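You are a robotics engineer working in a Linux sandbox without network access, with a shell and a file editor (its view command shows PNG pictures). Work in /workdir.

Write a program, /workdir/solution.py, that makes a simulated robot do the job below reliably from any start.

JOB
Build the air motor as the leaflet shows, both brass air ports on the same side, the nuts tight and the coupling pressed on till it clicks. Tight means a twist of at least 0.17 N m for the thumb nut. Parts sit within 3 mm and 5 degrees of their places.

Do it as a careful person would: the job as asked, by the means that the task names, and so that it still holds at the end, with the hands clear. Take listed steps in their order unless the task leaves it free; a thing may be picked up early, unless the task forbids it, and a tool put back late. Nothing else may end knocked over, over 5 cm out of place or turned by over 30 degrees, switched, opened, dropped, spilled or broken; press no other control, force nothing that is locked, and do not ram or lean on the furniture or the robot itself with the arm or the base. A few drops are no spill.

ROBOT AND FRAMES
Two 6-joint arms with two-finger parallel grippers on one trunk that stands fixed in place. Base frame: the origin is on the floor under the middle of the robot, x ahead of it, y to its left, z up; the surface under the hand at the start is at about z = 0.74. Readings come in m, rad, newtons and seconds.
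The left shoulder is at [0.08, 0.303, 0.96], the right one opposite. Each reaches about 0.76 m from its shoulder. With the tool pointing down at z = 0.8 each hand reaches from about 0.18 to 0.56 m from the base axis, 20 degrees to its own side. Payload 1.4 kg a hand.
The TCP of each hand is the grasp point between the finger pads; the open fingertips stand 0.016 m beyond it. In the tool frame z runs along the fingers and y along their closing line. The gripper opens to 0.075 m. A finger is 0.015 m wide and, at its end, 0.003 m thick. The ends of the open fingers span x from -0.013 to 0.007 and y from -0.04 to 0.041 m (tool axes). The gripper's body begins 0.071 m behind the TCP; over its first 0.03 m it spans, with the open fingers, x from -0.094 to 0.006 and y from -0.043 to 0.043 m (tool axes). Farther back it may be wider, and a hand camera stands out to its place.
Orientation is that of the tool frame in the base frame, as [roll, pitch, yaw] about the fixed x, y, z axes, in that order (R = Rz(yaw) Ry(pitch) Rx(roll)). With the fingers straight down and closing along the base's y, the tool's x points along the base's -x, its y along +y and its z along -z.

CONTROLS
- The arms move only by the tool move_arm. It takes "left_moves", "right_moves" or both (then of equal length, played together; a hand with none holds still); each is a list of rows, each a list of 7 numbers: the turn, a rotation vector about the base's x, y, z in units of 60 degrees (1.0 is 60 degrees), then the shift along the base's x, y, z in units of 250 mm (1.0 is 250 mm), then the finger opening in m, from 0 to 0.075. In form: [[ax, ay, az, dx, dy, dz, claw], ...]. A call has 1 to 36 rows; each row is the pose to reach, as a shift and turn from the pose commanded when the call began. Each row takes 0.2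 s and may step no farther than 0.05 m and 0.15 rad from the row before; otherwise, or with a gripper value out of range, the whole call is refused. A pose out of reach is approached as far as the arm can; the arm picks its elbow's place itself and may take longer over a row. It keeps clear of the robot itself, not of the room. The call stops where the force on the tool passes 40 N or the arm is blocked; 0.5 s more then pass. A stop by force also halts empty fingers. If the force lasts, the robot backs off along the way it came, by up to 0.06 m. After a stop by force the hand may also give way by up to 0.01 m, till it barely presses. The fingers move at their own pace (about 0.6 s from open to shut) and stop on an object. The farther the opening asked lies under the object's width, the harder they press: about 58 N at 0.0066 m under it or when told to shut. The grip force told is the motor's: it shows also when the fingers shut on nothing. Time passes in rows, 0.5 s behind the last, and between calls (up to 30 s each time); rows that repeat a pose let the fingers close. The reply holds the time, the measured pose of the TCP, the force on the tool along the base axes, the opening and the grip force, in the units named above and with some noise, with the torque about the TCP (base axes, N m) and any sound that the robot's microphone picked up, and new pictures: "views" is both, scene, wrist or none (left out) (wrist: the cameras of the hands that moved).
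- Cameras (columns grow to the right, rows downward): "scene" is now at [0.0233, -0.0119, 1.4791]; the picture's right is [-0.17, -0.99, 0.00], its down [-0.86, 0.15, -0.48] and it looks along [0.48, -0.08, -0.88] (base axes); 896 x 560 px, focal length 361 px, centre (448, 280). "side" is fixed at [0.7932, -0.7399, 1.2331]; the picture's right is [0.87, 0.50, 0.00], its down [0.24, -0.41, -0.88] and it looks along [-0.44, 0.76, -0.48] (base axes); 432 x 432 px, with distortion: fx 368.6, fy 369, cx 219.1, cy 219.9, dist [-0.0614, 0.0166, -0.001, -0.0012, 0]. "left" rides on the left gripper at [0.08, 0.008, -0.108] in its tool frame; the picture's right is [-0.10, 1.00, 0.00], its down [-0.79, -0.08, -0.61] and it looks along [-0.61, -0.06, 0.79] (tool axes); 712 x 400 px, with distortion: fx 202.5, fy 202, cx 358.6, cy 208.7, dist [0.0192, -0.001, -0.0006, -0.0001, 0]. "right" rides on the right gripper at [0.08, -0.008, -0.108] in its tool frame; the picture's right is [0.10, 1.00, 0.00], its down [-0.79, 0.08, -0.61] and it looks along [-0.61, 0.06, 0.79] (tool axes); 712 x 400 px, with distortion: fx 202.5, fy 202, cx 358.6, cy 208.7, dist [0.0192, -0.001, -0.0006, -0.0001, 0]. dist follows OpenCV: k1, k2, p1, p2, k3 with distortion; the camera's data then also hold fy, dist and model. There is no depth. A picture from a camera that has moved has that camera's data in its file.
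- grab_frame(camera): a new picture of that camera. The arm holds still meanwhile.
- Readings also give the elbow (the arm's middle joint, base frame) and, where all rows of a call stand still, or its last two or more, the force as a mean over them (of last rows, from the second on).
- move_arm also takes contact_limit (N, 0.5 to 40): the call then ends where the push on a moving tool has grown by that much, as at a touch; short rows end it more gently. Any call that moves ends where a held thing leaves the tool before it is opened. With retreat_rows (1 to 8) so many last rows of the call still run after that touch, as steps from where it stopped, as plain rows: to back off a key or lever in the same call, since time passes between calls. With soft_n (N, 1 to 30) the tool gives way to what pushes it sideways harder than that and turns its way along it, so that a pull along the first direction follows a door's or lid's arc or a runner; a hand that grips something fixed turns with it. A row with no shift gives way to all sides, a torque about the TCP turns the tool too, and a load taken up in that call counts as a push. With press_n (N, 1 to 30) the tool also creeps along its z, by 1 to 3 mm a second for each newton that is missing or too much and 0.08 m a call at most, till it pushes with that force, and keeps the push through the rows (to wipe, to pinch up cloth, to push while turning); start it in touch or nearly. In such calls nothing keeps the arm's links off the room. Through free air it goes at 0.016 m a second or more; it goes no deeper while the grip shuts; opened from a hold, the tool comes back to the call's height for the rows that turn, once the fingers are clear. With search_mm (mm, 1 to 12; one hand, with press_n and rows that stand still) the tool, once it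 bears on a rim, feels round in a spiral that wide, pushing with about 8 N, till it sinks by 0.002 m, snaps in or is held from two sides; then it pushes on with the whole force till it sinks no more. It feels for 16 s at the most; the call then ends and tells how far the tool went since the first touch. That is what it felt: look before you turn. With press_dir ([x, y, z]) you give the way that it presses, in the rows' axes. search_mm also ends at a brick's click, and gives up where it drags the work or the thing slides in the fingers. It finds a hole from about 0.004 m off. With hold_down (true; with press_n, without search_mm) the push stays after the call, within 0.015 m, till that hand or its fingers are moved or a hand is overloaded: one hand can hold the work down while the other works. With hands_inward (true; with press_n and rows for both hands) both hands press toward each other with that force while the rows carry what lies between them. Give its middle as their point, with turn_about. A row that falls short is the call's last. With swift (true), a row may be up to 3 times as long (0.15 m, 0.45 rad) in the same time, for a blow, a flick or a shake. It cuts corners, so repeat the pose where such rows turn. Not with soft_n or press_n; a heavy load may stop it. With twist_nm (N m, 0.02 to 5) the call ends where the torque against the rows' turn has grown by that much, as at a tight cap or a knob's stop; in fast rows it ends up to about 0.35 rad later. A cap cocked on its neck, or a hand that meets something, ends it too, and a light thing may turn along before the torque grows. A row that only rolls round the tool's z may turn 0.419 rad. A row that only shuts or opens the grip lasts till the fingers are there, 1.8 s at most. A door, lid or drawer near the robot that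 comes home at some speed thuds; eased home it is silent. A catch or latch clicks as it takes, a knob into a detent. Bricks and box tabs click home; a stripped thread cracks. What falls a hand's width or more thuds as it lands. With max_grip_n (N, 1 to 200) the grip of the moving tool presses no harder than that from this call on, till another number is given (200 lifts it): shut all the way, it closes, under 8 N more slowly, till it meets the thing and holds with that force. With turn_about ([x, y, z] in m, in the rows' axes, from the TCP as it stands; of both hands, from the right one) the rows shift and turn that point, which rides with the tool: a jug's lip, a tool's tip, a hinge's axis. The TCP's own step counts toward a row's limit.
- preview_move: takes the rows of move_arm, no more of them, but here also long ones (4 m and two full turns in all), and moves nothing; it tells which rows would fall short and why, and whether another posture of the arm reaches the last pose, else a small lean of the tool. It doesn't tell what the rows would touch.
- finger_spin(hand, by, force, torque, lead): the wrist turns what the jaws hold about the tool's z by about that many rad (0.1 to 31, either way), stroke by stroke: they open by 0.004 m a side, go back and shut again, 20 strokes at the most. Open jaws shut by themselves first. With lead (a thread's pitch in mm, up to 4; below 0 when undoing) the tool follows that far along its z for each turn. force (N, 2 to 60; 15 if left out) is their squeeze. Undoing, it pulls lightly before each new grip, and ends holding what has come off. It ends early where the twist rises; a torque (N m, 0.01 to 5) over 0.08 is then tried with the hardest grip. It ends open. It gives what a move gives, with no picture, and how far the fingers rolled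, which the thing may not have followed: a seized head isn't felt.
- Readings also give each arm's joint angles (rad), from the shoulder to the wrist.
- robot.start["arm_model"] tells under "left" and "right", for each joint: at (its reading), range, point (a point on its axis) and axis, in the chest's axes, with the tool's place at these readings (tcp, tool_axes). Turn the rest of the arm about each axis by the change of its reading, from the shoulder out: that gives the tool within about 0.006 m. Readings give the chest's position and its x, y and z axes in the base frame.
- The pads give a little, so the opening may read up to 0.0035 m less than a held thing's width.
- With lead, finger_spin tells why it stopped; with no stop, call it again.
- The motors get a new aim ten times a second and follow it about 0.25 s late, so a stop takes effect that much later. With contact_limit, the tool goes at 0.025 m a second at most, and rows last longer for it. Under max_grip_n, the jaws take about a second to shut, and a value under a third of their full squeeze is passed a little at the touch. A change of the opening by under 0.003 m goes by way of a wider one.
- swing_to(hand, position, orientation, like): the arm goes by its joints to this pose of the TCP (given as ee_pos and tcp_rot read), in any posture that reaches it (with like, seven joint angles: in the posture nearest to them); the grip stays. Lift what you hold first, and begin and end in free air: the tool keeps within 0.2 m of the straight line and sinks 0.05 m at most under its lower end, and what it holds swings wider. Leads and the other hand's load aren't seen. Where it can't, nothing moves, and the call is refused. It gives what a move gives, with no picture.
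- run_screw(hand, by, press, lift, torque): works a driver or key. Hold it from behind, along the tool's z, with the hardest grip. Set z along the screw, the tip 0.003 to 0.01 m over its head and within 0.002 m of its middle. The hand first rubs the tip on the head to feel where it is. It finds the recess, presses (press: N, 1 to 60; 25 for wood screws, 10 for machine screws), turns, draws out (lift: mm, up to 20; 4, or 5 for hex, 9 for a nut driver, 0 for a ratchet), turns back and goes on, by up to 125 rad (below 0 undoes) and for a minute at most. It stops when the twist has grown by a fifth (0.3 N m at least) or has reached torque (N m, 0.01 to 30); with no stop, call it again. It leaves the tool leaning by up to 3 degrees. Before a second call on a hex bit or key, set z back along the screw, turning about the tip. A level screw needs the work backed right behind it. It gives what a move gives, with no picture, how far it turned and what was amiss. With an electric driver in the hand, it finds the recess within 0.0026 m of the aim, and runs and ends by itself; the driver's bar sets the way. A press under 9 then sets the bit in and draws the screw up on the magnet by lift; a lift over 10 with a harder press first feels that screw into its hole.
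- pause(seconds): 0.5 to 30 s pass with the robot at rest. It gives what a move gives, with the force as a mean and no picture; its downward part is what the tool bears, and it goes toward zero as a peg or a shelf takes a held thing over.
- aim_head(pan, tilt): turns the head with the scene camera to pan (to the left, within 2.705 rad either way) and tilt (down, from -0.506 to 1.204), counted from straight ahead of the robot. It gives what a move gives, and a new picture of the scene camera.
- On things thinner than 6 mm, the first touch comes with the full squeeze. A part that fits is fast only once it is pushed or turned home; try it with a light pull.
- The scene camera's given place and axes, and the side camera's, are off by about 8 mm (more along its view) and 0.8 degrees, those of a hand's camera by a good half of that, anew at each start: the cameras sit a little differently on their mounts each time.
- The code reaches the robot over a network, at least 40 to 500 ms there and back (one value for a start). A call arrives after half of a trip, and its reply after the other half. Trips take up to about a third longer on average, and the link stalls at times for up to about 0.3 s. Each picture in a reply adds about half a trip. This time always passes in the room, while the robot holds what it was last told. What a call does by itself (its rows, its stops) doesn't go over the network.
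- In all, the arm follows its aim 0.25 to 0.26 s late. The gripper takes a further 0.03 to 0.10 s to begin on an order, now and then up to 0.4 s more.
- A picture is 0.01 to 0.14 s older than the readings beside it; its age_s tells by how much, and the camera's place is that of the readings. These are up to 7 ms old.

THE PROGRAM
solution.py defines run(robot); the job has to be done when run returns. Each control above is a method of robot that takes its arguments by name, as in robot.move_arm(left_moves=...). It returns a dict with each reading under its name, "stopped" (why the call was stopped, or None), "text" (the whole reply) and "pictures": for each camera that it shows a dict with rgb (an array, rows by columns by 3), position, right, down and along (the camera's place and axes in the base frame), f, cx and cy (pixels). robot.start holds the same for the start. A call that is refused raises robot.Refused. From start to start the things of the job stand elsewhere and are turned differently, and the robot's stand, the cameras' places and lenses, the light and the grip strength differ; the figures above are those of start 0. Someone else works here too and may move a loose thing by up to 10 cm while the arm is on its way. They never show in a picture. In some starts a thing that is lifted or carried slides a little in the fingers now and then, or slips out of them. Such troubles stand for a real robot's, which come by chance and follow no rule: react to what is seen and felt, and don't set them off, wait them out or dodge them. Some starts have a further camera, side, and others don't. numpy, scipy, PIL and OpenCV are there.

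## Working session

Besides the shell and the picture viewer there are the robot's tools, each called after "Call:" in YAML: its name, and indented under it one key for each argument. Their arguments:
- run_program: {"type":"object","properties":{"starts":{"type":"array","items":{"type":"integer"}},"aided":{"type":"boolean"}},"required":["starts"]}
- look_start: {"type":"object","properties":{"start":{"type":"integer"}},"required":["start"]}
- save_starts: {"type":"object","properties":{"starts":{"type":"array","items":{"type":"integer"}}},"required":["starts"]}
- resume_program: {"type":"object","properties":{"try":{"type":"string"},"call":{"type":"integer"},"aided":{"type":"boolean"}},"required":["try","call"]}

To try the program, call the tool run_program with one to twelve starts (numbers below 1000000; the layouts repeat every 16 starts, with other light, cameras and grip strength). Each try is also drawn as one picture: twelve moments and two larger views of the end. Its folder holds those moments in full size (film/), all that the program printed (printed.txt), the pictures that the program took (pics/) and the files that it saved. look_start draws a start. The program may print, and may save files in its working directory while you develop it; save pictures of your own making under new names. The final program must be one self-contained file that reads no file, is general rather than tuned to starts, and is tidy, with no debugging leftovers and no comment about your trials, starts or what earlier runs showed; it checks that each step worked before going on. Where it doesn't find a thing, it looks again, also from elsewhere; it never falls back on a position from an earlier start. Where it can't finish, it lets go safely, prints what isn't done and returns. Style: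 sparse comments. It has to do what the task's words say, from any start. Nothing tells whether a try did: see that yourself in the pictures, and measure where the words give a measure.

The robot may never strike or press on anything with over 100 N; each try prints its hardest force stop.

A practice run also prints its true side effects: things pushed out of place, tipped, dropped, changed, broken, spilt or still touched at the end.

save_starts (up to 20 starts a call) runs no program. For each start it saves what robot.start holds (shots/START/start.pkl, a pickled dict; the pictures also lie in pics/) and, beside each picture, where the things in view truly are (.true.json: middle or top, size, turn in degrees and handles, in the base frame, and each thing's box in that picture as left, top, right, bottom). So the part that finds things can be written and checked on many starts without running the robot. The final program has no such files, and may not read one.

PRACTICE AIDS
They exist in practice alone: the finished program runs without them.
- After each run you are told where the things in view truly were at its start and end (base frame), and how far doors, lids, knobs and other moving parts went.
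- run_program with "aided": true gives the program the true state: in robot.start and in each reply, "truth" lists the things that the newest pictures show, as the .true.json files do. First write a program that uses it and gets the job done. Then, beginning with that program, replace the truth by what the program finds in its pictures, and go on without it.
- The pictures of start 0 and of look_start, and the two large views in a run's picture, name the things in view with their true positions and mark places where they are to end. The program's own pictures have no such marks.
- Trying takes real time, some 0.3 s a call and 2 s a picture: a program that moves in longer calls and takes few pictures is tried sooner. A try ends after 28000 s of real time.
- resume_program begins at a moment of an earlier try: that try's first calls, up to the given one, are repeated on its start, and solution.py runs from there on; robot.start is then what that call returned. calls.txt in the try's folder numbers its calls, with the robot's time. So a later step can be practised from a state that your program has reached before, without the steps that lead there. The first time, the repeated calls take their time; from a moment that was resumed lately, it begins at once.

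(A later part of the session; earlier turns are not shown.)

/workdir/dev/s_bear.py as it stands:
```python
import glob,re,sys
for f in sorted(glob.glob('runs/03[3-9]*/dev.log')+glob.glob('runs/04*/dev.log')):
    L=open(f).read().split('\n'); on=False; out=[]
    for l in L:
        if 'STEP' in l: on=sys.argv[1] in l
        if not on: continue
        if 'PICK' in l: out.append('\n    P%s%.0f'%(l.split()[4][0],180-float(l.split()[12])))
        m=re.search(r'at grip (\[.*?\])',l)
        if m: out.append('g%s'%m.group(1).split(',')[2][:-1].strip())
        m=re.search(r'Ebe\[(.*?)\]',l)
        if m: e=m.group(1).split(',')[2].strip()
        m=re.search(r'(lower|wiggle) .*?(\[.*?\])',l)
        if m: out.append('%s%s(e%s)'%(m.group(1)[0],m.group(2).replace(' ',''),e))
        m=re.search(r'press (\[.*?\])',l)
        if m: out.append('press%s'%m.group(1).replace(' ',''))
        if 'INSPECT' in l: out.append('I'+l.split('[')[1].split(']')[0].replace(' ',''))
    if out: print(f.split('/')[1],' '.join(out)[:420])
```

Call:
run_program:
  starts: [53,54,56,59,64,65,66,67,71,74,76,77]
  aided: true

```text
start 53: the program crashed; ended at 108 s after 44 calls; force stops 0; side effects: none; picture: runs/039_start53/film.png
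truly, at the start (base frame, m): motor base middle [0.408, 0.246, 0.781], turned 79.0 degrees; motor cylinder middle [0.303, 0.403, 0.76], turned -7.0 degrees; slotted rotor middle [0.26, 0.231, 0.779], turned -134.0 degrees; end plate middle [0.334, 0.122, 0.747], turned 117.0 degrees; ball bearing middle [0.521, 0.436, 0.76], turned -100.0 degrees; ball bearing middle [0.525, 0.345, 0.77], turned -90.0 degrees; fibre vane middle [0.52, 0.05, 0.765], turned 0.0 degrees; fibre vane middle [0.52, 0.01, 0.765], turned 0.0 degrees; fibre vane middle [0.52, -0.03, 0.765], turned 0.0 degrees; fibre vane middle [0.52, -0.07, 0.765], turned 0.0 degrees; thumb nut middle [0.575, 0.225, 0.753], turned -76.0 degrees; thumb nut middle [0.604, 0.003, 0.753], turned 15.0 degrees; drive coupling middle [0.587, 0.388, 0.756], turned -66.0 degrees
truly, at the end (base frame, m): motor base middle [0.395, 0.259, 0.781], turned 90.0 degrees; motor cylinder middle [0.303, 0.403, 0.76], turned -7.0 degrees; slotted rotor middle [0.26, 0.231, 0.779], turned -134.0 degrees; end plate middle [0.334, 0.122, 0.747], turned 117.0 degrees; ball bearing middle [0.521, 0.436, 0.76], turned -100.0 degrees; ball bearing middle [0.525, 0.345, 0.77], turned -90.0 degrees; fibre vane middle [0.52, 0.05, 0.765], turned 0.0 degrees; fibre vane middle [0.52, 0.01, 0.765], turned 0.0 degrees; fibre vane middle [0.52, -0.03, 0.765], turned 0.0 degrees; fibre vane middle [0.52, -0.07, 0.765], turned 0.0 degrees; thumb nut middle [0.575, 0.225, 0.753], turned -76.0 degrees; thumb nut middle [0.604, 0.003, 0.753], turned 15.0 degrees; drive coupling middle [0.587, 0.388, 0.756], turned -66.0 degrees; leaflet middle [0.761, 0.255, 0.873], turned -89.0 degrees
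e 2491, in ends
    note('ENDS',kind,plan.grip.x,show(plan.hold)); job.move(plan); note('PUT',show(th.pose()),err(th))
                                                   ~~~~~~~~^^^^^^
  File "solution.py", line 1787, in move
    self.set_down(plan)
    ~~~~~~~~~~~~~^^^^^^
  File "solution.py", line 1770, in set_down
    arm.sink(goal(0.008), 0.8)
    ~~~~~~~~^^^^^^^^^^^^^^^^^^
  File "solution.py", line 1209, in sink
    self.line(shifted(T, self.trim), **options)
    ~~~~~~~~~^^^^^^^^^^^^^^^^^^^^^^^^^^^^^^^^^^
  File "solution.py", line 1202, in line
    return self.follow([blend(start, T, (i + 1) / n) for i in range(n)], opening, **options)
           ~~~~~~~~~~~^^^^^^^^^^^^^^^^^^^^^^^^^^^^^^^^^^^^^^^^^^^^^^^^^^^^^^^^^^^^^^^^^^^^^^
  File "solution.py", line 1197, in follow
    return self.play(commands[1:] + commands[-1:] * hold, opening, **options)
           ~~~~~~~~~^^^^^^^^^^^^^^^^^^^^^^^^^^^^^^^^^^^^^^^^^^^^^^^^^^^^^^^^^
  File "solution.py", line 2450, in _spyplay
    r=_play(s,commands,opening,**kw)
  File "solution.py", line 1159, in play
    raise Trouble("the %s slipped out of the fingers" % self.let_go().name)
<run_path>.Trouble: the base slipped out of the fingers

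During handling of the above exception, another exception occurred:

Traceback (most recent call last):
  File "solution.py", line 2497, in run
    except Trouble as e: note('TROUBLE',repr(e)); print('base',e); job.clear_hands(); job.take_stock()
                                                                   ~~~~~~~~~~~~~~~^^
  File "solution.py", line 1891, in clear_hands
    arm.relax()
    ~~~~~~~~~^^
  File "solution.py", line 1215, in relax
    self.follow([self.pose()], hold=1)
    ~~~~~~~~~~~^^^^^^^^^^^^^^^^^^^^^^^
  File "solution.py", line 1197, in follow
    return self.play(commands[1:] + commands[-1:] * hold, opening, **options)
           ~~~~~~~~~^^^^^^^^^^^^^^^^^^^^^^^^^^^^^^^^^^^^^^^^^^^^^^^^^^^^^^^^^
  File "solution.py", line 2450, in _spyplay
    r=_play(s,commands,opening,**kw)
  File "solution.py", line 1161, in play
    raise Stopped("the %s arm was stopped: %s" % (self.side, reply["stopped"]))
<run_path>.Stopped: the left arm was stopped: stopped in row 1 (left hand): the held thing left the tool; the commanded pose is now the measured one

start 54: the program ran to its end; ended at 313 s after 171 calls; force stops 0; side effects: none; picture: runs/039_start54/film.png
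truly, at the start (base frame, m): motor base middle [0.691, 0.292, 0.781], turned -123.0 degrees; motor cylinder middle [0.451, 0.045, 0.76], turned -160.0 degrees; slotted rotor middle [0.433, 0.223, 0.779], turned 90.0 degrees; end plate middle [0.267, -0.016, 0.747], turned 77.0 degrees; ball bearing middle [0.525, 0.234, 0.76], turned -92.0 degrees; ball bearing middle [0.525, 0.145, 0.77], turned -90.0 degrees; fibre vane middle [0.52, -0.15, 0.765], turned 0.0 degrees; fibre vane middle [0.52, -0.19, 0.765], turned 0.0 degrees; fibre vane middle [0.52, -0.23, 0.765], turned 0.0 degrees; fibre vane middle [0.52, -0.27, 0.765], turned 0.0 degrees; thumb nut middle [0.334, -0.184, 0.753], turned 69.0 degrees; thumb nut middle [0.587, -0.335, 0.753], turned -92.0 degrees; drive coupling middle [0.338, 0.042, 0.756], turned -179.0 degrees
truly, at the end (base frame, m): motor base middle [0.36, -0.04, 0.781], turned 90.0 degrees; motor cylinder middle [0.303, 0.203, 0.76], turned 179.0 degrees; slotted rotor middle [0.433, 0.223, 0.779], turned 90.0 degrees; end plate middle [0.377, -0.301, 0.747], turned 89.0 degrees; ball bearing middle [0.525, 0.234, 0.76], turned -92.0 degrees; ball bearing middle [0.359, -0.04, 0.752], turned 120.0 degrees; fibre vane middle [0.52, -0.15, 0.765], turned 0.0 degrees; fibre vane middle [0.52, -0.19, 0.765], turned 0.0 degrees; fibre vane middle [0.52, -0.23, 0.765], turned 0.0 degrees; fibre vane middle [0.52, -0.27, 0.765], turned 0.0 degrees; thumb nut middle [0.334, -0.184, 0.753], turned 69.0 degrees; thumb nut middle [0.587, -0.335, 0.753], turned -92.0 degrees; drive coupling middle [0.338, 0.042, 0.756], turned -179.0 degrees
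ok placing the base
ok the lower bearing
ok cylinder
ok plate

start 56: the program ran to its end; ended at 290 s after 159 calls; force stops 0; side effects: none; picture: runs/039_start56/film.png
truly, at the start (base frame, m): motor base middle [0.423, 0.248, 0.781], turned 56.0 degrees; motor cylinder middle [0.426, -0.067, 0.76], turned -51.0 degrees; slotted rotor middle [0.537, 0.116, 0.779], turned -54.0 degrees; end plate middle [0.414, -0.292, 0.747], turned -35.0 degrees; ball bearing middle [0.575, 0.245, 0.77], turned -90.0 degrees; ball bearing middle [0.575, 0.195, 0.77], turned -90.0 degrees; fibre vane middle [0.57, -0.1, 0.765], turned 0.0 degrees; fibre vane middle [0.57, -0.14, 0.765], turned 0.0 degrees; fibre vane middle [0.57, -0.18, 0.765], turned 0.0 degrees; fibre vane middle [0.57, -0.22, 0.765], turned 0.0 degrees; thumb nut middle [0.627, -0.122, 0.753], turned -146.0 degrees; thumb nut middle [0.5, -0.207, 0.753], turned -168.0 degrees; drive coupling middle [0.364, 0.063, 0.756], turned 130.0 degrees
truly, at the end (base frame, m): motor base middle [0.322, -0.002, 0.781], turned 90.0 degrees; motor cylinder middle [0.319, -0.182, 0.76], turned -29.0 degrees; slotted rotor middle [0.537, 0.116, 0.779], turned -54.0 degrees; end plate middle [0.422, -0.299, 0.747], turned -90.0 degrees; ball bearing middle [0.575, 0.245, 0.77], turned -90.0 degrees; ball bearing middle [0.32, -0.002, 0.752], turned -135.0 degrees; fibre vane middle [0.57, -0.1, 0.765], turned 0.0 degrees; fibre vane middle [0.57, -0.14, 0.765], turned 0.0 degrees; fibre vane middle [0.57, -0.18, 0.765], turned 0.0 degrees; fibre vane middle [0.57, -0.22, 0.765], turned 0.0 degrees; thumb nut middle [0.627, -0.122, 0.753], turned -146.0 degrees; thumb nut middle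 [0.5, -0.207, 0.753], turned -168.0 degrees; drive coupling middle [0.364, 0.063, 0.756], turned 130.0 degrees
ok placing the base
ok the lower bearing
ok cylinder
ok plate

start 59: the program ran to its end; ended at 368 s after 183 calls; force stops 0; side effects: none; picture: runs/039_start59/film.png
truly, at the start (base frame, m): motor base middle [0.386, -0.144, 0.781], turned -15.0 degrees; motor cylinder middle [0.433, 0.088, 0.76], turned -44.0 degrees; slotted rotor middle [0.532, 0.09, 0.779], turned 129.0 degrees; end plate middle [0.609, -0.336, 0.747], turned 78.0 degrees; ball bearing middle [0.523, 0.22, 0.76], turned -80.0 degrees; ball bearing middle [0.527, 0.169, 0.76], turned -87.0 degrees; fibre vane middle [0.52, -0.15, 0.765], turned 0.0 degrees; fibre vane middle [0.52, -0.19, 0.765], turned 0.0 degrees; fibre vane middle [0.52, -0.23, 0.765], turned 0.0 degrees; fibre vane middle [0.52, -0.27, 0.765], turned 0.0 degrees; thumb nut middle [0.364, -0.392, 0.753], turned -43.0 degrees; thumb nut middle [0.472, -0.001, 0.753], turned -87.0 degrees; drive coupling middle [0.341, 0.37, 0.756], turned 110.0 degrees
truly, at the end (base frame, m): motor base middle [0.341, 0.004, 0.781], turned 90.0 degrees; motor cylinder middle [0.356, 0.199, 0.76], turned -54.0 degrees; slotted rotor middle [0.532, 0.09, 0.779], turned 129.0 degrees; end plate middle [0.362, -0.195, 0.747], turned 151.0 degrees; ball bearing middle [0.523, 0.22, 0.76], turned -80.0 degrees; ball bearing middle [0.34, 0.005, 0.752], turned -102.0 degrees; fibre vane middle [0.52, -0.15, 0.765], turned 0.0 degrees; fibre vane middle [0.52, -0.19, 0.765], turned 0.0 degrees; fibre vane middle [0.52, -0.23, 0.765], turned 0.0 degrees; fibre vane middle [0.52, -0.27, 0.765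], turned 0.0 degrees; thumb nut middle [0.364, -0.392, 0.753], turned -43.0 degrees; thumb nut middle [0.472, -0.001, 0.753], turned -87.0 degrees; drive coupling middle [0.341, 0.37, 0.756], turned 110.0 degrees
ok placing the base
ok the lower bearing
ok cylinder
ok plate

start 64: the program ran to its end; ended at 324 s after 172 calls; force stops 0; side effects: none; picture: runs/039_start64/film.png
truly, at the start (base frame, m): motor base middle [0.398, -0.231, 0.781], turned 7.0 degrees; motor cylinder middle [0.491, -0.011, 0.76], turned -147.0 degrees; slotted rotor middle [0.643, 0.226, 0.779], turned -76.0 degrees; end plate middle [0.235, -0.333, 0.747], turned 13.0 degrees; ball bearing middle [0.525, 0.145, 0.77], turned -90.0 degrees; ball bearing middle [0.525, 0.095, 0.77], turned -90.0 degrees; fibre vane middle [0.52, -0.2, 0.765], turned 0.0 degrees; fibre vane middle [0.52, -0.24, 0.765], turned 0.0 degrees; fibre vane middle [0.52, -0.28, 0.765], turned 0.0 degrees; fibre vane middle [0.52, -0.32, 0.765], turned 0.0 degrees; thumb nut middle [0.624, -0.144, 0.753], turned -10.0 degrees; thumb nut middle [0.628, -0.325, 0.753], turned -129.0 degrees; drive coupling middle [0.392, -0.086, 0.756], turned 109.0 degrees
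truly, at the end (base frame, m): motor base middle [0.345, 0.006, 0.781], turned 90.0 degrees; motor cylinder middle [0.356, 0.209, 0.76], turned -133.0 degrees; slotted rotor middle [0.643, 0.226, 0.779], turned -76.0 degrees; end plate middle [0.365, -0.214, 0.747], turned 150.0 degrees; ball bearing middle [0.525, 0.145, 0.77], turned -90.0 degrees; ball bearing middle [0.343, 0.006, 0.752], turned -135.0 degrees; fibre vane middle [0.52, -0.2, 0.765], turned 0.0 degrees; fibre vane middle [0.52, -0.24, 0.765], turned 0.0 degrees; fibre vane middle [0.52, -0.28, 0.765], turned 0.0 degrees; fibre vane middle [0.52, -0.32, 0.765], turned 0.0 degrees; thumb nut middle [0.624, -0.144, 0.753], turned -10.0 degrees; thumb nut middle [0.628, -0.325, 0.753], turned -129.0 degrees; drive coupling middle [0.392, -0.086, 0.756], turned 109.0 degrees
ok placing the base
ok the lower bearing
ok cylinder
ok plate

start 65: the program ran to its end; ended at 421 s after 202 calls; force stops 0; side effects: none; picture: runs/039_start65/film.png
truly, at the start (base frame, m): motor base middle [0.563, 0.148, 0.781], turned -137.0 degrees; motor cylinder middle [0.368, 0.055, 0.76], turned -166.0 degrees; slotted rotor middle [0.362, 0.214, 0.779], turned 114.0 degrees; end plate middle [0.439, -0.362, 0.747], turned 23.0 degrees; ball bearing middle [0.522, 0.313, 0.765], turned -82.0 degrees; ball bearing middle [0.525, 0.245, 0.77], turned -90.0 degrees; fibre vane middle [0.52, -0.05, 0.765], turned 0.0 degrees; fibre vane middle [0.52, -0.09, 0.765], turned 0.0 degrees; fibre vane middle [0.52, -0.13, 0.765], turned 0.0 degrees; fibre vane middle [0.52, -0.17, 0.765], turned 0.0 degrees; thumb nut middle [0.53, 0.041, 0.753], turned -114.0 degrees; thumb nut middle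 [0.41, -0.084, 0.753], turned -117.0 degrees; drive coupling middle [0.631, 0.292, 0.756], turned 84.0 degrees
truly, at the end (base frame, m): motor base middle [0.322, -0.039, 0.781], turned 89.0 degrees; motor cylinder middle [0.418, 0.102, 0.76], turned -120.0 degrees; slotted rotor middle [0.362, 0.214, 0.779], turned 114.0 degrees; end plate middle [0.357, -0.221, 0.747], turned 124.0 degrees; ball bearing middle [0.522, 0.313, 0.765], turned -82.0 degrees; ball bearing middle [0.321, -0.039, 0.752], turned 121.0 degrees; fibre vane middle [0.52, -0.05, 0.765], turned 0.0 degrees; fibre vane middle [0.52, -0.09, 0.765], turned 0.0 degrees; fibre vane middle [0.52, -0.13, 0.765], turned 0.0 degrees; fibre vane middle [0.52, -0.17, 0.765], turned 0.0 degrees; thumb nut middle [0.53, 0.041, 0.753], turned -114.0 degrees; thumb nut middle [0.41, -0.084, 0.753], turned -117.0 degrees; drive coupling middle [0.631, 0.292, 0.756], turned 84.0 degrees
ok placing the base
ok the lower bearing
ok cylinder
ok plate

start 66: the program ran to its end; ended at 420 s after 184 calls; force stops 0; side effects: none; picture: runs/039_start66/film.png
truly, at the start (base frame, m): motor base middle [0.485, 0.132, 0.781], turned -140.0 degrees; motor cylinder middle [0.543, 0.45, 0.76], turned -132.0 degrees; slotted rotor middle [0.581, 0.177, 0.779], turned -74.0 degrees; end plate middle [0.333, 0.025, 0.747], turned -19.0 degrees; ball bearing middle [0.525, 0.295, 0.77], turned -90.0 degrees; ball bearing middle [0.525, 0.245, 0.77], turned -90.0 degrees; fibre vane middle [0.52, -0.05, 0.765], turned 0.0 degrees; fibre vane middle [0.52, -0.09, 0.765], turned 0.0 degrees; fibre vane middle [0.52, -0.13, 0.765], turned 0.0 degrees; fibre vane middle [0.52, -0.17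, 0.765], turned 0.0 degrees; thumb nut middle [0.632, 0.02, 0.753], turned 140.0 degrees; thumb nut middle [0.351, -0.122, 0.753], turned 20.0 degrees; drive coupling middle [0.607, 0.295, 0.756], turned -59.0 degrees
truly, at the end (base frame, m): motor base middle [0.34, 0.004, 0.781], turned 90.0 degrees; motor cylinder middle [0.355, 0.21, 0.76], turned -172.0 degrees; slotted rotor middle [0.581, 0.177, 0.779], turned -74.0 degrees; end plate middle [0.275, 0.323, 0.747], turned 150.0 degrees; ball bearing middle [0.525, 0.295, 0.77], turned -90.0 degrees; ball bearing middle [0.338, 0.004, 0.752], turned -136.0 degrees; fibre vane middle [0.52, -0.05, 0.765], turned 0.0 degrees; fibre vane middle [0.52, -0.09, 0.765], turned 0.0 degrees; fibre vane middle [0.52, -0.13, 0.765], turned 0.0 degrees; fibre vane middle [0.52, -0.17, 0.765], turned 0.0 degrees; thumb nut middle [0.632, 0.02, 0.753], turned 140.0 degrees; thumb nut middle [0.351, -0.122, 0.753], turned 20.0 degrees; drive coupling middle [0.607, 0.295, 0.756], turned -59.0 degrees
ok placing the base
ok the lower bearing
ok cylinder
ok plate

start 67: the program ran to its end; ended at 416 s after 241 calls; force stops 0; side effects: none; picture: runs/039_start67/film.png
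truly, at the start (base frame, m): motor base middle [0.469, 0.176, 0.781], turned -123.0 degrees; motor cylinder middle [0.357, 0.1, 0.76], turned 72.0 degrees; slotted rotor middle [0.384, 0.301, 0.779], turned 124.0 degrees; end plate middle [0.501, -0.305, 0.747], turned -34.0 degrees; ball bearing middle [0.569, 0.261, 0.765], turned -87.0 degrees; ball bearing middle [0.575, 0.195, 0.77], turned -90.0 degrees; fibre vane middle [0.57, -0.1, 0.765], turned 0.0 degrees; fibre vane middle [0.57, -0.14, 0.765], turned 0.0 degrees; fibre vane middle [0.57, -0.18, 0.765], turned 0.0 degrees; fibre vane middle [0.57, -0.22, 0.765], turned 0.0 degrees; thumb nut middle [0.411, -0.13, 0.753], turned 176.0 degrees; thumb nut middle [0.505, -0.138, 0.753], turned -20.0 degrees; drive coupling middle [0.759, 0.297, 0.756], turned 156.0 degrees
truly, at the end (base frame, m): motor base middle [0.344, -0.02, 0.781], turned 90.0 degrees; motor cylinder middle [0.342, 0.181, 0.76], turned -30.0 degrees; slotted rotor middle [0.384, 0.301, 0.779], turned 124.0 degrees; end plate middle [0.322, -0.215, 0.747], turned -150.0 degrees; ball bearing middle [0.569, 0.261, 0.765], turned -87.0 degrees; ball bearing middle [0.342, -0.02, 0.752], turned 180.0 degrees; fibre vane middle [0.57, -0.1, 0.765], turned 0.0 degrees; fibre vane middle [0.57, -0.14, 0.765], turned 0.0 degrees; fibre vane middle [0.57, -0.18, 0.765], turned 0.0 degrees; fibre vane middle [0.57, -0.22, 0.765], turned 0.0 degrees; thumb nut middle [0.411, -0.13, 0.753], turned 176.0 degrees; thumb nut middle [0.505, -0.138, 0.753], turned -20.0 degrees; drive coupling middle [0.759, 0.297, 0.756], turned 156.0 degrees
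ok placing the base
ok the lower bearing
ok cylinder
ok plate

start 71: the program ran to its end; ended at 462 s after 244 calls; force stops 0; side effects: none; picture: runs/039_start71/film.png
truly, at the start (base frame, m): motor base middle [0.504, -0.004, 0.781], turned -161.0 degrees; motor cylinder middle [0.542, 0.105, 0.76], turned -1.0 degrees; slotted rotor middle [0.362, 0.329, 0.779], turned 73.0 degrees; end plate middle [0.409, -0.201, 0.747], turned -102.0 degrees; ball bearing middle [0.524, 0.281, 0.76], turned -89.0 degrees; ball bearing middle [0.525, 0.195, 0.77], turned -90.0 degrees; fibre vane middle [0.52, -0.1, 0.765], turned 0.0 degrees; fibre vane middle [0.52, -0.14, 0.765], turned 0.0 degrees; fibre vane middle [0.52, -0.18, 0.765], turned 0.0 degrees; fibre vane middle [0.52, -0.22, 0.765], turned 0.0 degrees; thumb nut middle [0.477, -0.291, 0.753], turned 66.0 degrees; thumb nut middle [0.617, -0.362, 0.753], turned 103.0 degrees; drive coupling middle [0.686, 0.227, 0.756], turned -179.0 degrees
truly, at the end (base frame, m): motor base middle [0.342, 0.003, 0.781], turned 90.0 degrees; motor cylinder middle [0.322, 0.181, 0.76], turned 91.0 degrees; slotted rotor middle [0.402, 0.289, 0.758], turned 46.0 degrees; end plate middle [0.362, -0.198, 0.747], turned -179.0 degrees; ball bearing middle [0.524, 0.281, 0.76], turned -89.0 degrees; ball bearing middle [0.34, 0.003, 0.752], turned -104.0 degrees; fibre vane middle [0.52, -0.1, 0.765], turned 0.0 degrees; fibre vane middle [0.52, -0.14, 0.765], turned 0.0 degrees; fibre vane middle [0.52, -0.18, 0.765], turned 0.0 degrees; fibre vane middle [0.52, -0.22, 0.765], turned 0.0 degrees; thumb nut middle [0.477, -0.291, 0.753], turned 66.0 degrees; thumb nut middle [0.617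, -0.362, 0.753], turned 103.0 degrees; drive coupling middle [0.686, 0.227, 0.756], turned -179.0 degrees
ok placing the base
ok the lower bearing
ok cylinder
ok plate

start 74: the program ran to its end; ended at 348 s after 173 calls; force stops 0; side effects: none; picture: runs/039_start74/film.png
truly, at the start (base frame, m): motor base middle [0.415, 0.008, 0.781], turned -118.0 degrees; motor cylinder middle [0.325, 0.196, 0.76], turned -126.0 degrees; slotted rotor middle [0.487, 0.294, 0.779], turned -174.0 degrees; end plate middle [0.461, 0.124, 0.747], turned -92.0 degrees; ball bearing middle [0.354, 0.389, 0.76], turned -40.0 degrees; ball bearing middle [0.41, 0.332, 0.77], turned -45.0 degrees; fibre vane middle [0.615, 0.12, 0.765], turned 45.0 degrees; fibre vane middle [0.643, 0.092, 0.765], turned 45.0 degrees; fibre vane middle [0.672, 0.064, 0.765], turned 45.0 degrees; fibre vane middle [0.7, 0.035, 0.765], turned 45.0 degrees; thumb nut middle [0.561, -0.199, 0.753], turned -33.0 degrees; thumb nut middle [0.634, 0.186, 0.753], turned -35.0 degrees; drive coupling middle [0.42, 0.217, 0.756], turned 22.0 degrees; leaflet middle [0.633, 0.397, 0.873], turned -44.0 degrees
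truly, at the end (base frame, m): motor base middle [0.339, 0.001, 0.781], turned 90.0 degrees; motor cylinder middle [0.298, 0.201, 0.76], turned -150.0 degrees; slotted rotor middle [0.487, 0.294, 0.779], turned -174.0 degrees; end plate middle [0.466, 0.098, 0.747], turned -115.0 degrees; ball bearing middle [0.354, 0.389, 0.76], turned -40.0 degrees; ball bearing middle [0.337, 0.001, 0.752], turned -136.0 degrees; fibre vane middle [0.615, 0.12, 0.765], turned 45.0 degrees; fibre vane middle [0.643, 0.092, 0.765], turned 45.0 degrees; fibre vane middle [0.672, 0.064, 0.765], turned 45.0 degrees; fibre vane middle [0.7, 0.035, 0.765], turned 45.0 degrees; thumb nut middle [0.561, -0.199, 0.753], turned -33.0 degrees; thumb nut middle [0.634, 0.186, 0.753], turned -35.0 degrees; drive coupling middle [0.42, 0.217, 0.756], turned 22.0 degrees; leaflet middle [0.633, 0.397, 0.873], turned -44.0 degrees
base the base slipped out of the fingers
ok placing the base
ok the lower bearing
ok cylinder
ok plate

start 76: the program ran to its end; ended at 330 s after 193 calls; force stops 0; side effects: none; picture: runs/039_start76/film.png
truly, at the start (base frame, m): motor base middle [0.499, 0.009, 0.781], turned -44.0 degrees; motor cylinder middle [0.289, 0.104, 0.76], turned 127.0 degrees; slotted rotor middle [0.39, 0.257, 0.779], turned -169.0 degrees; end plate middle [0.421, -0.207, 0.747], turned -56.0 degrees; ball bearing middle [0.525, 0.195, 0.77], turned -90.0 degrees; ball bearing middle [0.525, 0.146, 0.77], turned -91.0 degrees; fibre vane middle [0.52, -0.15, 0.765], turned 0.0 degrees; fibre vane middle [0.52, -0.19, 0.765], turned 0.0 degrees; fibre vane middle [0.52, -0.23, 0.765], turned 0.0 degrees; fibre vane middle [0.52, -0.27, 0.765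], turned 0.0 degrees; thumb nut middle [0.587, -0.023, 0.753], turned 18.0 degrees; thumb nut middle [0.584, -0.184, 0.753], turned -39.0 degrees; drive coupling middle [0.397, 0.091, 0.756], turned 20.0 degrees
truly, at the end (base frame, m): motor base middle [0.344, -0.001, 0.781], turned 90.0 degrees; motor cylinder middle [0.282, 0.181, 0.76], turned 179.0 degrees; slotted rotor middle [0.39, 0.257, 0.779], turned -169.0 degrees; end plate middle [0.366, -0.199, 0.747], turned -30.0 degrees; ball bearing middle [0.525, 0.195, 0.77], turned -90.0 degrees; ball bearing middle [0.343, -0.001, 0.752], turned 101.0 degrees; fibre vane middle [0.52, -0.15, 0.765], turned 0.0 degrees; fibre vane middle [0.52, -0.19, 0.765], turned 0.0 degrees; fibre vane middle [0.52, -0.23, 0.765], turned 0.0 degrees; fibre vane middle [0.52, -0.27, 0.765], turned 0.0 degrees; thumb nut middle [0.587, -0.023, 0.753], turned 18.0 degrees; thumb nut middle [0.584, -0.184, 0.753], turned -39.0 degrees; drive coupling middle [0.397, 0.091, 0.756], turned 20.0 degrees
ok placing the base
ok the lower bearing
ok cylinder
ok plate

start 77: the program ran to its end; ended at 337 s after 176 calls; force stops 0; side effects: none; picture: runs/039_start77/film.png
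truly, at the start (base frame, m): motor base middle [0.522, 0.094, 0.781], turned -121.0 degrees; motor cylinder middle [0.413, 0.268, 0.76], turned -79.0 degrees; slotted rotor middle [0.623, 0.336, 0.779], turned 121.0 degrees; end plate middle [0.315, -0.152, 0.747], turned -126.0 degrees; ball bearing middle [0.521, 0.287, 0.76], turned -94.0 degrees; ball bearing middle [0.527, 0.212, 0.765], turned -93.0 degrees; fibre vane middle [0.52, -0.1, 0.765], turned 0.0 degrees; fibre vane middle [0.52, -0.14, 0.765], turned 0.0 degrees; fibre vane middle [0.52, -0.18, 0.765], turned 0.0 degrees; fibre vane middle [0.52, -0.22, 0.765], turned 0.0 degrees; thumb nut middle [0.588, -0.206, 0.753], turned 85.0 degrees; thumb nut middle [0.58, -0.113, 0.753], turned 32.0 degrees; drive coupling middle [0.303, 0.168, 0.756], turned 154.0 degrees
truly, at the end (base frame, m): motor base middle [0.344, 0.003, 0.781], turned 91.0 degrees; motor cylinder middle [0.376, 0.269, 0.76], turned -127.0 degrees; slotted rotor middle [0.623, 0.336, 0.779], turned 121.0 degrees; end plate middle [0.3, 0.385, 0.747], turned 1.0 degrees; ball bearing middle [0.521, 0.287, 0.76], turned -94.0 degrees; ball bearing middle [0.343, 0.003, 0.752], turned 102.0 degrees; fibre vane middle [0.52, -0.1, 0.765], turned 0.0 degrees; fibre vane middle [0.52, -0.14, 0.765], turned 0.0 degrees; fibre vane middle [0.52, -0.18, 0.765], turned 0.0 degrees; fibre vane middle [0.52, -0.22, 0.765], turned 0.0 degrees; thumb nut middle [0.588, -0.206, 0.753], turned 85.0 degrees; thumb nut middle [0.58, -0.113, 0.753], turned 32.0 degrees; drive coupling middle [0.303, 0.168, 0.756], turned 154.0 degrees
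ok placing the base
ok the lower bearing
ok cylinder
ok plate
```

```bash
cd /workdir; cat w/top.txt | head -32; python3 dev/s_bear.py "lower bearing" | grep -A2 "^039" | cut -c1-200; grep "TROUBLE\|MOVED\|FOUND\|ENDS\|PUT\|NOPLAN" runs/039*/dev.log | cut -c10-170
```

```text
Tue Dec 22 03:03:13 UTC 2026
top - 03:03:14 up 10:44,  0 users,  load average: 5.78, 2.53, 2.11
Tasks: 122 total, 8 running, 114 sleep, 0 d-sleep, 0 stopped, 0 zombie
%Cpu(s): 63.8 us, 36.2 sy,  0.0 ni,  0.0 id,  0.0 wa,  0.0 hi,  0.0 si,  0.0 st 
MiB Mem :   3987.3 total,   1365.0 free,   2493.8 used,    379.0 buff/cache     
MiB Swap:      0.0 total,      0.0 free,      0.0 used.   1493.5 avail Mem 

  PID USER      PR  NI    VIRT    RES    SHR S  %CPU  %MEM     TIME+ COMMAND
15085 agent     20   0  522016 141192  52696 R  40.6   3.5   0:02.29 python3.13
15076 agent     20   0  587160 210408  56060 R  36.1   5.2   0:03.14 python3.13
15101 agent     20   0  538692 156952  52508 R  31.6   3.8   0:01.68 python3.13
15102 agent     20   0  536460 149456  52380 R  22.6   3.7   0:01.64 python3.13
15012 agent     20   0  640248 265148  58132 R  18.0   6.5   0:16.28 python3.13
15021 agent     20   0  636740 263020  58392 S  18.0   6.4   0:15.92 python3.13
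15040 agent     20   0  642692 267856  58320 R  18.0   6.6   0:12.52 python3.13
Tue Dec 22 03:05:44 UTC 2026
top - 03:05:44 up 10:47,  0 users,  load average: 10.12, 5.76, 3.41
Tasks: 118 total, 5 running, 113 sleep, 0 d-sleep, 0 stopped, 0 zombie
%Cpu(s): 95.2 us,  4.8 sy,  0.0 ni,  0.0 id,  0.0 wa,  0.0 hi,  0.0 si,  0.0 st 
MiB Mem :   3987.3 total,   1518.3 free,   2177.1 used,    544.3 buff/cache     
MiB Swap:      0.0 total,      0.0 free,      0.0 used.   1810.2 avail Mem 

  PID USER      PR  NI    VIRT    RES    SHR S  %CPU  %MEM     TIME+ COMMAND
15012 agent     20   0  589656 215032  58452 R  48.6   5.3   0:38.26 python3.13
15076 agent     20   0  589316 214904  58608 R  48.6   5.3   0:27.94 python3.13
15085 agent     20   0  612032 237632  58588 R  48.6   5.8   0:28.16 python3.13
14999 agent     20   0  586980 212180  58116 R  43.7   5.2   0:38.69 python3.13
10333 root      20   0       0      0      0 I   4.9   0.0   1:43.76 kdamond.0
    1 root      10 -10   84816  27216   9876 S   0.0   0.7   4:18.18 process_a+
    2 root      20   0       0      0      0 S   0.0   0.0   0:00.01 kthreadd
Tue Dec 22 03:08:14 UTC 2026
top - 03:08:14 up 10:49,  0 users,  load average: 6.97, 6.36, 4.01
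039_start54 
    Pl0 g0.3 l[-0.7,-0.3,5.1](e-1.7) w[-0.4,0.8,2.4](e-1.7) press[0.3,0.7,0.3] I-0.0,-0.0,0.2
039_start56 
    Pl20 g0.6 l[-0.0,-0.3,5.0](e-0.2) w[0.5,-0.4,5.1](e-0.2) press[-0.2,0.9,0.4] I0.0,-0.1,-2.9
039_start59 
    Pl0 g-0.8 l[1.0,-0.3,4.2](e0.8) press[-0.5,1.6,-0.0] I-0.0,0.0,-1.6
039_start64 
    Pl20 g0.8 l[-0.7,-0.4,6.7](e-0.2) w[0.1,0.1,6.2](e-0.2) press[0.5,-0.4,-0.7] I-0.0,0.0,-2.8
039_start65 
    Pl0 g1.8 g2.7 g4.1 l[-0.3,-0.0,6.7](e0.4) w[-0.1,0.4,5.4](e0.4) press[0.7,0.7,-0.5] I-0.0,0.1,0.4
039_start66 
    Pl0 g-0.2 l[-0.0,-0.5,5.0](e-0.7) w[0.8,-0.1,2.6](e-0.7) press[0.8,0.8,1.0] I0.0,0.2,-1.3
039_start67 
    Pl20 g-1.3 l[-0.5,0.4,6.0](e0.0) w[0.2,0.5,3.3](e0.0) press[1.2,0.4,0.5] I-0.0,0.0,-2.6
039_start71 
    Pl0 g1.0 l[-0.5,-0.4,6.8](e0.2) w[1.0,-0.0,5.7](e0.2) press[-0.6,0.6,0.2] I0.0,0.1,-2.3
039_start74 
    Pl0 g-0.6 l[-0.1,-0.8,5.8](e-0.9) w[0.7,0.2,2.3](e-0.9) press[0.3,0.7,0.2] I-0.0,-0.0,0.0
039_start76 
    Pl0 g2.4 g-2.5 g-2.8 
    Pl0 g0.5 l[-0.1,0.4,4.1](e-0.2) press[-0.2,0.8,-0.5] I-0.0,-0.1,-2.3
039_start77 
    Pl28 g0.1 l[0.2,-0.3,4.6](e-0.8) press[0.2,1.7,0.3] I0.0,0.1,-0.4
start53/dev.log:  27   80.7 ENDS base 0.032 [32.0, 6.7, 67.1] yaw 90.0 lean 142.0
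start53/dev.log:  43  106.7 TROUBLE Trouble('the base slipped out of the fingers')
start54/dev.log:  31   82.8 ENDS base 0.032 [35.3, -5.8, 67.1] yaw -60.0 lean 142.0
start54/dev.log:  54  119.4 PUT [301.4, 199.8, 740.0] yaw 150.1 lean 0.0 Eba[-1.8, 1.1, 0.0] z0-82 y0
start54/dev.log: 111  215.4 ENDS cylinder -0.03 [-28.3, -6.5, 47.1] yaw -75.0 lean 142.0
start54/dev.log: 134  251.1 PUT [300.9, 201.2, 740.0] yaw 179.9 lean 0.0 Ecy[-2.1, -0.3, -0.0] z0-40 y1
start54/dev.log: 134  251.1 ENDS plate -0.026000000000000002 [-26.0, 0.0, 25.5] yaw 75.0 lean 180.0
start54/dev.log: 156  286.3   MOVED plate plate [-1.2, -6.9, -0.5, -0.7, 0.2, -7.8] 1.07 > 0.62
start54/dev.log: 167  304.2 PUT [381.2, -300.9, 740.0] yaw 90.0 lean 0.0 Epl[4.2, 0.1, 0.0] z0-14 y1
start56/dev.log:  28   77.0 ENDS base 0.032 [28.7, 5.8, 67.1] yaw 120.0 lean 142.0
start56/dev.log:  51  110.7 PUT [359.2, 200.1, 740.0] yaw 29.9 lean 0.0 Eba[1.9, 0.8, 0.0] z0-82 y-0
start56/dev.log: 108  207.2 ENDS cylinder 0.03 [30.0, -6.7, 47.1] yaw -90.0 lean 142.0
start56/dev.log: 132  247.6 PUT [320.6, -180.4, 740.0] yaw -29.8 lean 0.0 Ecy[0.9, 0.3, -0.0] z0-40 y-1
start56/dev.log: 132  247.6 ENDS plate -0.026000000000000002 [-24.3, 6.5, 24.6] yaw 75.0 lean 142.0
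start56/dev.log: 144  265.7   MOVED plate plate [-0.5, -3.7, 0.3, -0.4, 0.9, -5.1] 1.22 > 1.24
start56/dev.log: 155  281.7 PUT [422.4, -299.3, 740.0] yaw 90.0 lean 0.0 Epl[0.4, -0.3, 0.0] z0-14 y0
start59/dev.log:  32   93.3 ENDS base -0.032 [-35.3, -5.8, 67.1] yaw -120.0 lean 142.0
start59/dev.log:  55  130.5 PUT [362.7, -199.1, 740.0] yaw -0.1 lean 0.0 Eba[0.7, -2.6, 0.0] z0-82 y-0
start59/dev.log: 112  233.6 ENDS cylinder 0.03 [31.7, -6.5, 47.1] yaw -75.0 lean 142.0
start59/dev.log: 122  256.1   MOVED cylinder cylinder [-1.9, 0.5, -0.0, -0.1, -0.1, 0.1] 1.29 > 1.28
start59/dev.log: 136  279.1 PUT [358.7, 197.3, 740.0] yaw -54.7 lean 0.0 Ecy[1.5, -2.5, -0.0] z0-40 y-1
start59/dev.log: 136  279.1 ENDS plate 0.026000000000000002 [24.3, 6.5, 24.6] yaw 105.0 lean 142.0
start59/dev.log: 147  300.5 TROUBLE Trouble('the plate slipped out of the fingers') 
start59/dev.log: 153  312.3   FOUND plate [614.1, -343.2, 772.1] yaw 77.9 lean 1.6 -> [607.5, -348.8, 740.0] yaw 65.5 lean 0.0 1.32
start59/dev.log: 156  320.8 ENDS plate 0.026000000000000002 [26.0, 6.7, 24.6] yaw 90.0 lean 142.0
start59/dev.log: 168  337.1   MOVED plate plate [0.3, -0.4, -1.6, 0.3, -2.0, -0.9] 1.18 > 1.14
start59/dev.log: 179  357.9 PUT [361.9, -199.3, 740.0] yaw 150.4 lean 0.0 Epl[-0.1, -4.3, 0.0] z0-14 y-1
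start64/dev.log:  30   81.7 ENDS base 0.032 [25.3, 0.0, 67.1] yaw 180.0 lean 142.0
start64/dev.log:  44  104.5   MOVED base base [3.2, -0.2, -2.8, 0.0, -3.0, 0.1] 1.00 > 0.81
start64/dev.log:  53  116.8 PUT [339.8, -199.9, 740.0] yaw 30.3 lean 0.0 Eba[-3.4, -4.2, 0.0] z0-82 y0
start64/dev.log: 111  217.3 ENDS cylinder -0.03 [-31.7, -6.5, 47.1] yaw -105.0 lean 142.0
start64/dev.log: 125  238.4 TROUBLE Trouble('the cylinder sits askew in the fingers') 
start64/dev.log: 129  249.6 ENDS cylinder -0.03 [-31.3, -4.8, 48.9] yaw -105.3 lean 141.4
start64/dev.log: 144  271.9   MOVED cylinder cylinder [-0.5, -5.5, -0.2, -0.0, -0.0, -13.4] 1.32 > 0.88
start64/dev.log: 144  271.9 PUT [353.4, 203.0, 740.0] yaw -132.9 lean 0.0 Ecy[-3.7, -5.0, -0.0] z0-40 y0
start64/dev.log: 144  271.9 ENDS plate 0.026000000000000002 [27.7, 6.5, 24.6] yaw 75.0 lean 142.0
start64/dev.log: 168  315.0 PUT [361.8, -220.0, 740.0] yaw 149.8 lean 0.0 Epl[-3.2, -6.0, 0.0] z0-14 y-0
start65/dev.log:  29   88.0 ENDS base -0.032 [-28.7, -5.8, 67.1] yaw -60.0 lean 142.0
start65/dev.log:  52  130.8 PUT [382.2, 340.2, 740.0] yaw -120.1 lean 0.0 Eba[-1.1, -0.1, 0.0] z0-82 y-0
start65/dev.log: 123  262.8 ENDS cylinder -0.03 [-28.3, -6.5, 47.1] yaw -75.0 lean 142.0
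start65/dev.log: 137  287.9 TROUBLE Trouble('the cylinder sits askew in the fingers') 
start65/dev.log: 141  299.6 ENDS cylinder -0.03 [-28.1, -7.1, 47.6] yaw -75.0 lean 142.2
start65/dev.log: 145  309.3   MOVED cylinder cylinder [-0.9, 6.9, 1.0, 0.8, -0.8, 5.9] 1.11 > 0.73
start65/dev.log: 154  323.1 PUT [418.4, 100.7, 740.0] yaw -119.5 lean 0.0 Ecy[-0.9, -0.5, -0.0] z0-40 y0
start65/dev.log: 154  323.1 ENDS plate 0.026000000000000002 [24.3, 6.5, 24.6] yaw 105.0 lean 142.0
start65/dev.log: 166  348.5 TROUBLE Trouble('the plate slipped out of the fingers') 
start65/dev.log: 172  359.8   FOUND plate [442.6, -367.6, 763.7] yaw 23.0 lean 1.1 -> [436.2, -361.5, 740.0] yaw -6.8 lean 0.0 1.35
start65/dev.log: 175  368.6 ENDS plate -0.026000000000000002 [-27.7, 6.5, 24.6] yaw 105.0 lean 142.0
start65/dev.log: 192  401.9   MOVED plate plate [0.3, -0.3, -1.1, -1.6, 0.2, 0.1] 0.79 > 0.74
start65/dev.log: 198  410.8   MOVED plate plate [-0.1, 3.4, 0.3, -0.1, -0.0, 4.6] 1.38 > 1.38
start65/dev.log: 198  410.8 PUT [356.0, -221.9, 740.0] yaw 124.3 lean 0.0 Epl[-1.0, -0.9, 0.0] z0-14 y0
start66/dev.log:  31   98.9 ENDS base -0.032 [-28.7, -5.8, 67.1] yaw -60.0 lean 142.0
start66/dev.log:  54  145.1 PUT [359.1, 200.1, 740.0] yaw -149.8 lean 0.0 Eba[3.4, -5.6, 0.0] z0-82 y0
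start66/dev.log: 134  309.5 ENDS cylinder 0.03 [31.7, -6.5, 47.1] yaw -75.0 lean 142.0
start66/dev.log: 157  357.6   MOVED cylinder cylinder [0.2, -2.7, -0.5, -0.0, -0.0, 7.4] 1.32 > 1.11
start66/dev.log: 157  357.6 PUT [357.7, 203.5, 740.0] yaw -172.4 lean 0.0 Ecy[2.5, -5.0, -0.0] z0-40 y-0
start66/dev.log: 157  357.6 ENDS plate 0.026000000000000002 [27.7, -6.5, 24.6] yaw -75.0 lean 142.0
start66/dev.log: 169  382.6   MOVED plate plate [-0.0, -2.3, -1.3, 0.1, -1.3, 6.1] 0.97 > 0.96
start66/dev.log: 180  408.1 PUT [280.3, 319.1, 740.0] yaw -30.5 lean 0.0 Epl[5.3, -3.9, -0.0] z0-14 y-0
start67/dev.log:  33   83.6 ENDS base -0.032 [-28.7, -5.8, 67.1] yaw -60.0 lean 142.0
start67/dev.log:  49  109.4   MOVED base base [-3.3, 5.2, -4.4, 4.6, 3.0, -0.2] 0.82 > 0.57
start67/dev.log:  58  120.6 PUT [276.4, 223.2, 740.0] yaw 176.0 lean 0.0 Eba[-1.5, -1.3, -0.0] z0-82 y-0
start67/dev.log: 115  207.2 ENDS cylinder -0.03 [-28.3, 6.5, 47.1] yaw 75.0 lean 142.0
start67/dev.log: 136  235.2 TROUBLE Trouble('the cylinder sits askew in the fingers') 
start67/dev.log: 140  245.2 ENDS cylinder -0.03 [-28.7, 4.8, 50.4] yaw 75.0 lean 141.4
start67/dev.log: 157  268.6 TROUBLE Trouble('the cylinder did not stay where it was put') 
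start67/dev.log: 162  278.2   FOUND cylinder [342.5, 179.1, 740.0] yaw 29.8 lean 0.0 -> [346.1, 167.8, 740.0] yaw 27.2 lean 0.0 1.02
start67/dev.log: 164  284.6   FOUND cylinder [345.9, 167.7, 740.0] yaw 16.0 lean 0.0 -> [346.4, 167.9, 739.7] yaw 16.3 lean 0.3 1.25
start67/dev.log: 168  293.4 ENDS cylinder -0.03 [-28.3, -6.5, 47.1] yaw -75.0 lean 142.0
start67/dev.log: 192  331.0 PUT [341.6, 179.6, 740.0] yaw -29.7 lean 0.0 Ecy[-1.1, -2.7, -0.0] z0-40 y0
start67/dev.log: 192  331.0 ENDS plate -0.026000000000000002 [-24.3, 6.5, 24.6] yaw 75.0 lean 142.0
start67/dev.log: 205  352.5 TROUBLE Trouble('the plate slipped out of the fingers') 
start67/dev.log: 211  361.7   FOUND plate [500.5, -306.7, 769.3] yaw 143.2 lean 0.3 -> [506.6, -306.6, 740.0] yaw -17.5 lean 0.1 1.25
start67/dev.log: 214  370.0 ENDS plate -0.026000000000000002 [-26.0, -6.7, 24.6] yaw -90.0 lean 142.0
start67/dev.log: 237  406.8 PUT [320.5, -219.2, 740.0] yaw -149.9 lean 0.0 Epl[-1.5, -4.2, 0.0] z0-14 y0
start71/dev.log:  33   95.2 ENDS base -0.032 [-26.2, 3.3, 67.1] yaw 30.0 lean 142.0
start71/dev.log:  47  121.0   MOVED base base [-2.6, -1.2, -1.8, -1.3, 2.3, 0.3] 1.04 > 0.88
start71/dev.log:  56  132.8 PUT [279.6, -259.9, 740.0] yaw -149.9 lean 0.0 Eba[-2.2, -2.6, 0.0] z0-82 y0
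start71/dev.log:  98  208.2   MOVED bearing bearing [-0.5, 1.2, 1.0, 3.4, 1.0, -0.0] 0.78 > 0.72
start71/dev.log: 114  234.0 ENDS cylinder 0.03 [28.3, 6.5, 47.1] yaw 105.0 lean 142.0
start71/dev.log: 142  273.2 TROUBLE Trouble('the cylinder sits askew in the fingers') 
start71/dev.log: 146  284.4 ENDS cylinder 0.03 [28.5, 5.6, 53.3] yaw 105.0 lean 141.7
start71/dev.log: 147  287.9 TROUBLE Trouble('the cylinder slipped out of the fingers') 
start71/dev.log: 150  293.0   FOUND cylinder [327.1, 310.6, 865.0] yaw 50.8 lean 14.6 -> [194.9, 447.8, 739.9] yaw 100.7 lean 0.2 0.77
start71/dev.log: 155  307.5   FOUND rotor [362.3, 326.7, 739.9] yaw 72.8 lean 0.1 -> [375.4, 314.0, 757.8] yaw -56.3 lean 89.9 1.00
start71/dev.log: 157  313.0   FOUND rotor [375.4, 314.0, 757.8] yaw -56.4 lean 89.9 -> [374.6, 313.1, 758.1] yaw 140.2 lean 90.4 0.93
start71/dev.log: 159  316.2 ENDS cylinder -0.03 [-30.3, -1.2, 48.2] yaw 75.0 lean 165.0
start71/dev.log: 185  352.8   MOVED cylinder cylinder [0.1, 2.3, -3.0, 4.6, 0.2, -2.6] 0.91 > 0.80
start71/dev.log: 196  372.2 PUT [320.8, 178.6, 740.0] yaw 90.2 lean 0.0 Ecy[0.3, -2.3, 0.0] z0-40 y-1
start71/dev.log: 196  372.2 ENDS plate 0.026000000000000002 [24.3, 6.5, 24.6] yaw 105.0 lean 142.0
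start71/dev.log: 211  401.4 TROUBLE Trouble('the plate slipped out of the fingers') 
start71/dev.log: 214  407.8   FOUND plate [382.8, -208.6, 856.2] yaw 99.6 lean 2.9 -> [362.3, -205.2, 740.0] yaw -1.8 lean 0.0 1.30
start71/dev.log: 217  416.3 ENDS plate -0.026000000000000002 [-27.7, -6.5, 24.6] yaw -105.0 lean 142.0
start71/dev.log: 240  451.4 PUT [360.9, -200.7, 740.0] yaw 0.4 lean 0.0 Epl[-1.1, -2.7, 0.0] z0-14 y-1
start74/dev.log:  27   83.4 ENDS base -0.032 [-32.0, -6.7, 67.1] yaw -90.0 lean 142.0
start74/dev.log:  45  115.8 TROUBLE Trouble('the base slipped out of the fingers')
start74/dev.log:  51  126.3   FOUND base [296.9, 293.1, 764.9] yaw -149.5 lean 4.3 -> [284.7, 305.2, 740.0] yaw 40.1 lean 0.2 1.19
start74/dev.log: 111  238.6 ENDS cylinder 0.03 [28.3, -6.5, 47.1] yaw -105.0 lean 142.0
start74/dev.log: 125  260.9   MOVED cylinder cylinder [1.3, 6.2, 0.6, -0.2, 0.7, -5.5] 1.14 > 0.81
start74/dev.log: 136  277.1 PUT [301.2, 200.2, 740.0] yaw -150.2 lean 0.0 Ecy[2.5, 0.5, -0.0] z0-40 y-0
start74/dev.log: 136  277.1 ENDS plate -0.026000000000000002 [-26.0, 6.7, 24.6] yaw 90.0 lean 142.0
start74/dev.log: 150  299.8 TROUBLE Trouble('the plate sits askew in the fingers') 
start74/dev.log: 154  311.2 ENDS plate -0.026000000000000002 [-26.0, 6.6, 23.8] yaw 90.0 lean 142.1
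start74/dev.log: 169  337.4 PUT [468.0, 96.7, 740.0] yaw 64.1 lean 0.0 Epl[2.0, -1.3, 0.0] z0-14 y-1
start76/dev.log:  29   81.9 ENDS base 0.032 [26.2, -3.3, 67.1] yaw -150.0 lean 142.0
start76/dev.log:  52  115.8 PUT [279.9, 340.0, 740.0] yaw 29.4 lean 0.0 Eba[-2.3, -0.3, 0.0] z0-82 y-1
start76/dev.log:  99  184.7 TROUBLE Trouble('the fingers missed the bearing') 
start76/dev.log: 142  252.0 ENDS cylinder -0.03 [-28.3, -6.5, 47.1] yaw -75.0 lean 142.0
start76/dev.log: 165  285.3 PUT [280.6, 179.5, 740.0] yaw 179.5 lean 0.0 Ecy[-1.3, 0.0, -0.0] z0-40 y0
start76/dev.log: 165  285.3 ENDS plate 0.026000000000000002 [27.7, 6.5, 24.6] yaw 75.0 lean 142.0
start76/dev.log: 189  322.0 PUT [362.3, -200.6, 740.0] yaw 149.7 lean 0.0 Epl[-3.7, -1.6, 0.0] z0-14 y-0
start77/dev.log:  31   86.4 ENDS base 0.032 [32.0, -6.7, 67.1] yaw -90.0 lean 142.0
start77/dev.log:  54  123.2 PUT [280.2, 300.4, 740.0] yaw -30.4 lean 0.0 Eba[-0.6, -2.9, 0.0] z0-82 y-0
start77/dev.log: 110  219.7 ENDS cylinder -0.03 [-31.7, -6.5, 47.1] yaw -105.0 lean 142.0
start77/dev.log: 124  242.2 TROUBLE Trouble('the cylinder sits askew in the fingers') 
start77/dev.log: 128  251.3 ENDS cylinder -0.03 [-30.8, -3.0, 49.3] yaw -105.2 lean 141.0
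start77/dev.log: 143  274.9 PUT [376.5, 262.1, 740.0] yaw -127.2 lean 0.0 Ecy[-0.7, -6.0, 0.0] z0-40 y-0
start77/dev.log: 143  274.9 ENDS plate 0.026000000000000002 [27.7, 6.5, 24.6] yaw 75.0 lean 142.0
start77/dev.log: 157  297.4 TROUBLE Trouble('the plate sits askew in the fingers') 
start77/dev.log: 161  309.6 ENDS plate 0.026000000000000002 [26.9, 3.2, 27.1] yaw 74.8 lean 141.0
start77/dev.log: 172  327.2 PUT [301.4, 380.5, 740.0] yaw -179.5 lean 0.0 Epl[1.4, -4.5, -0.0] z0-14 y-0
```

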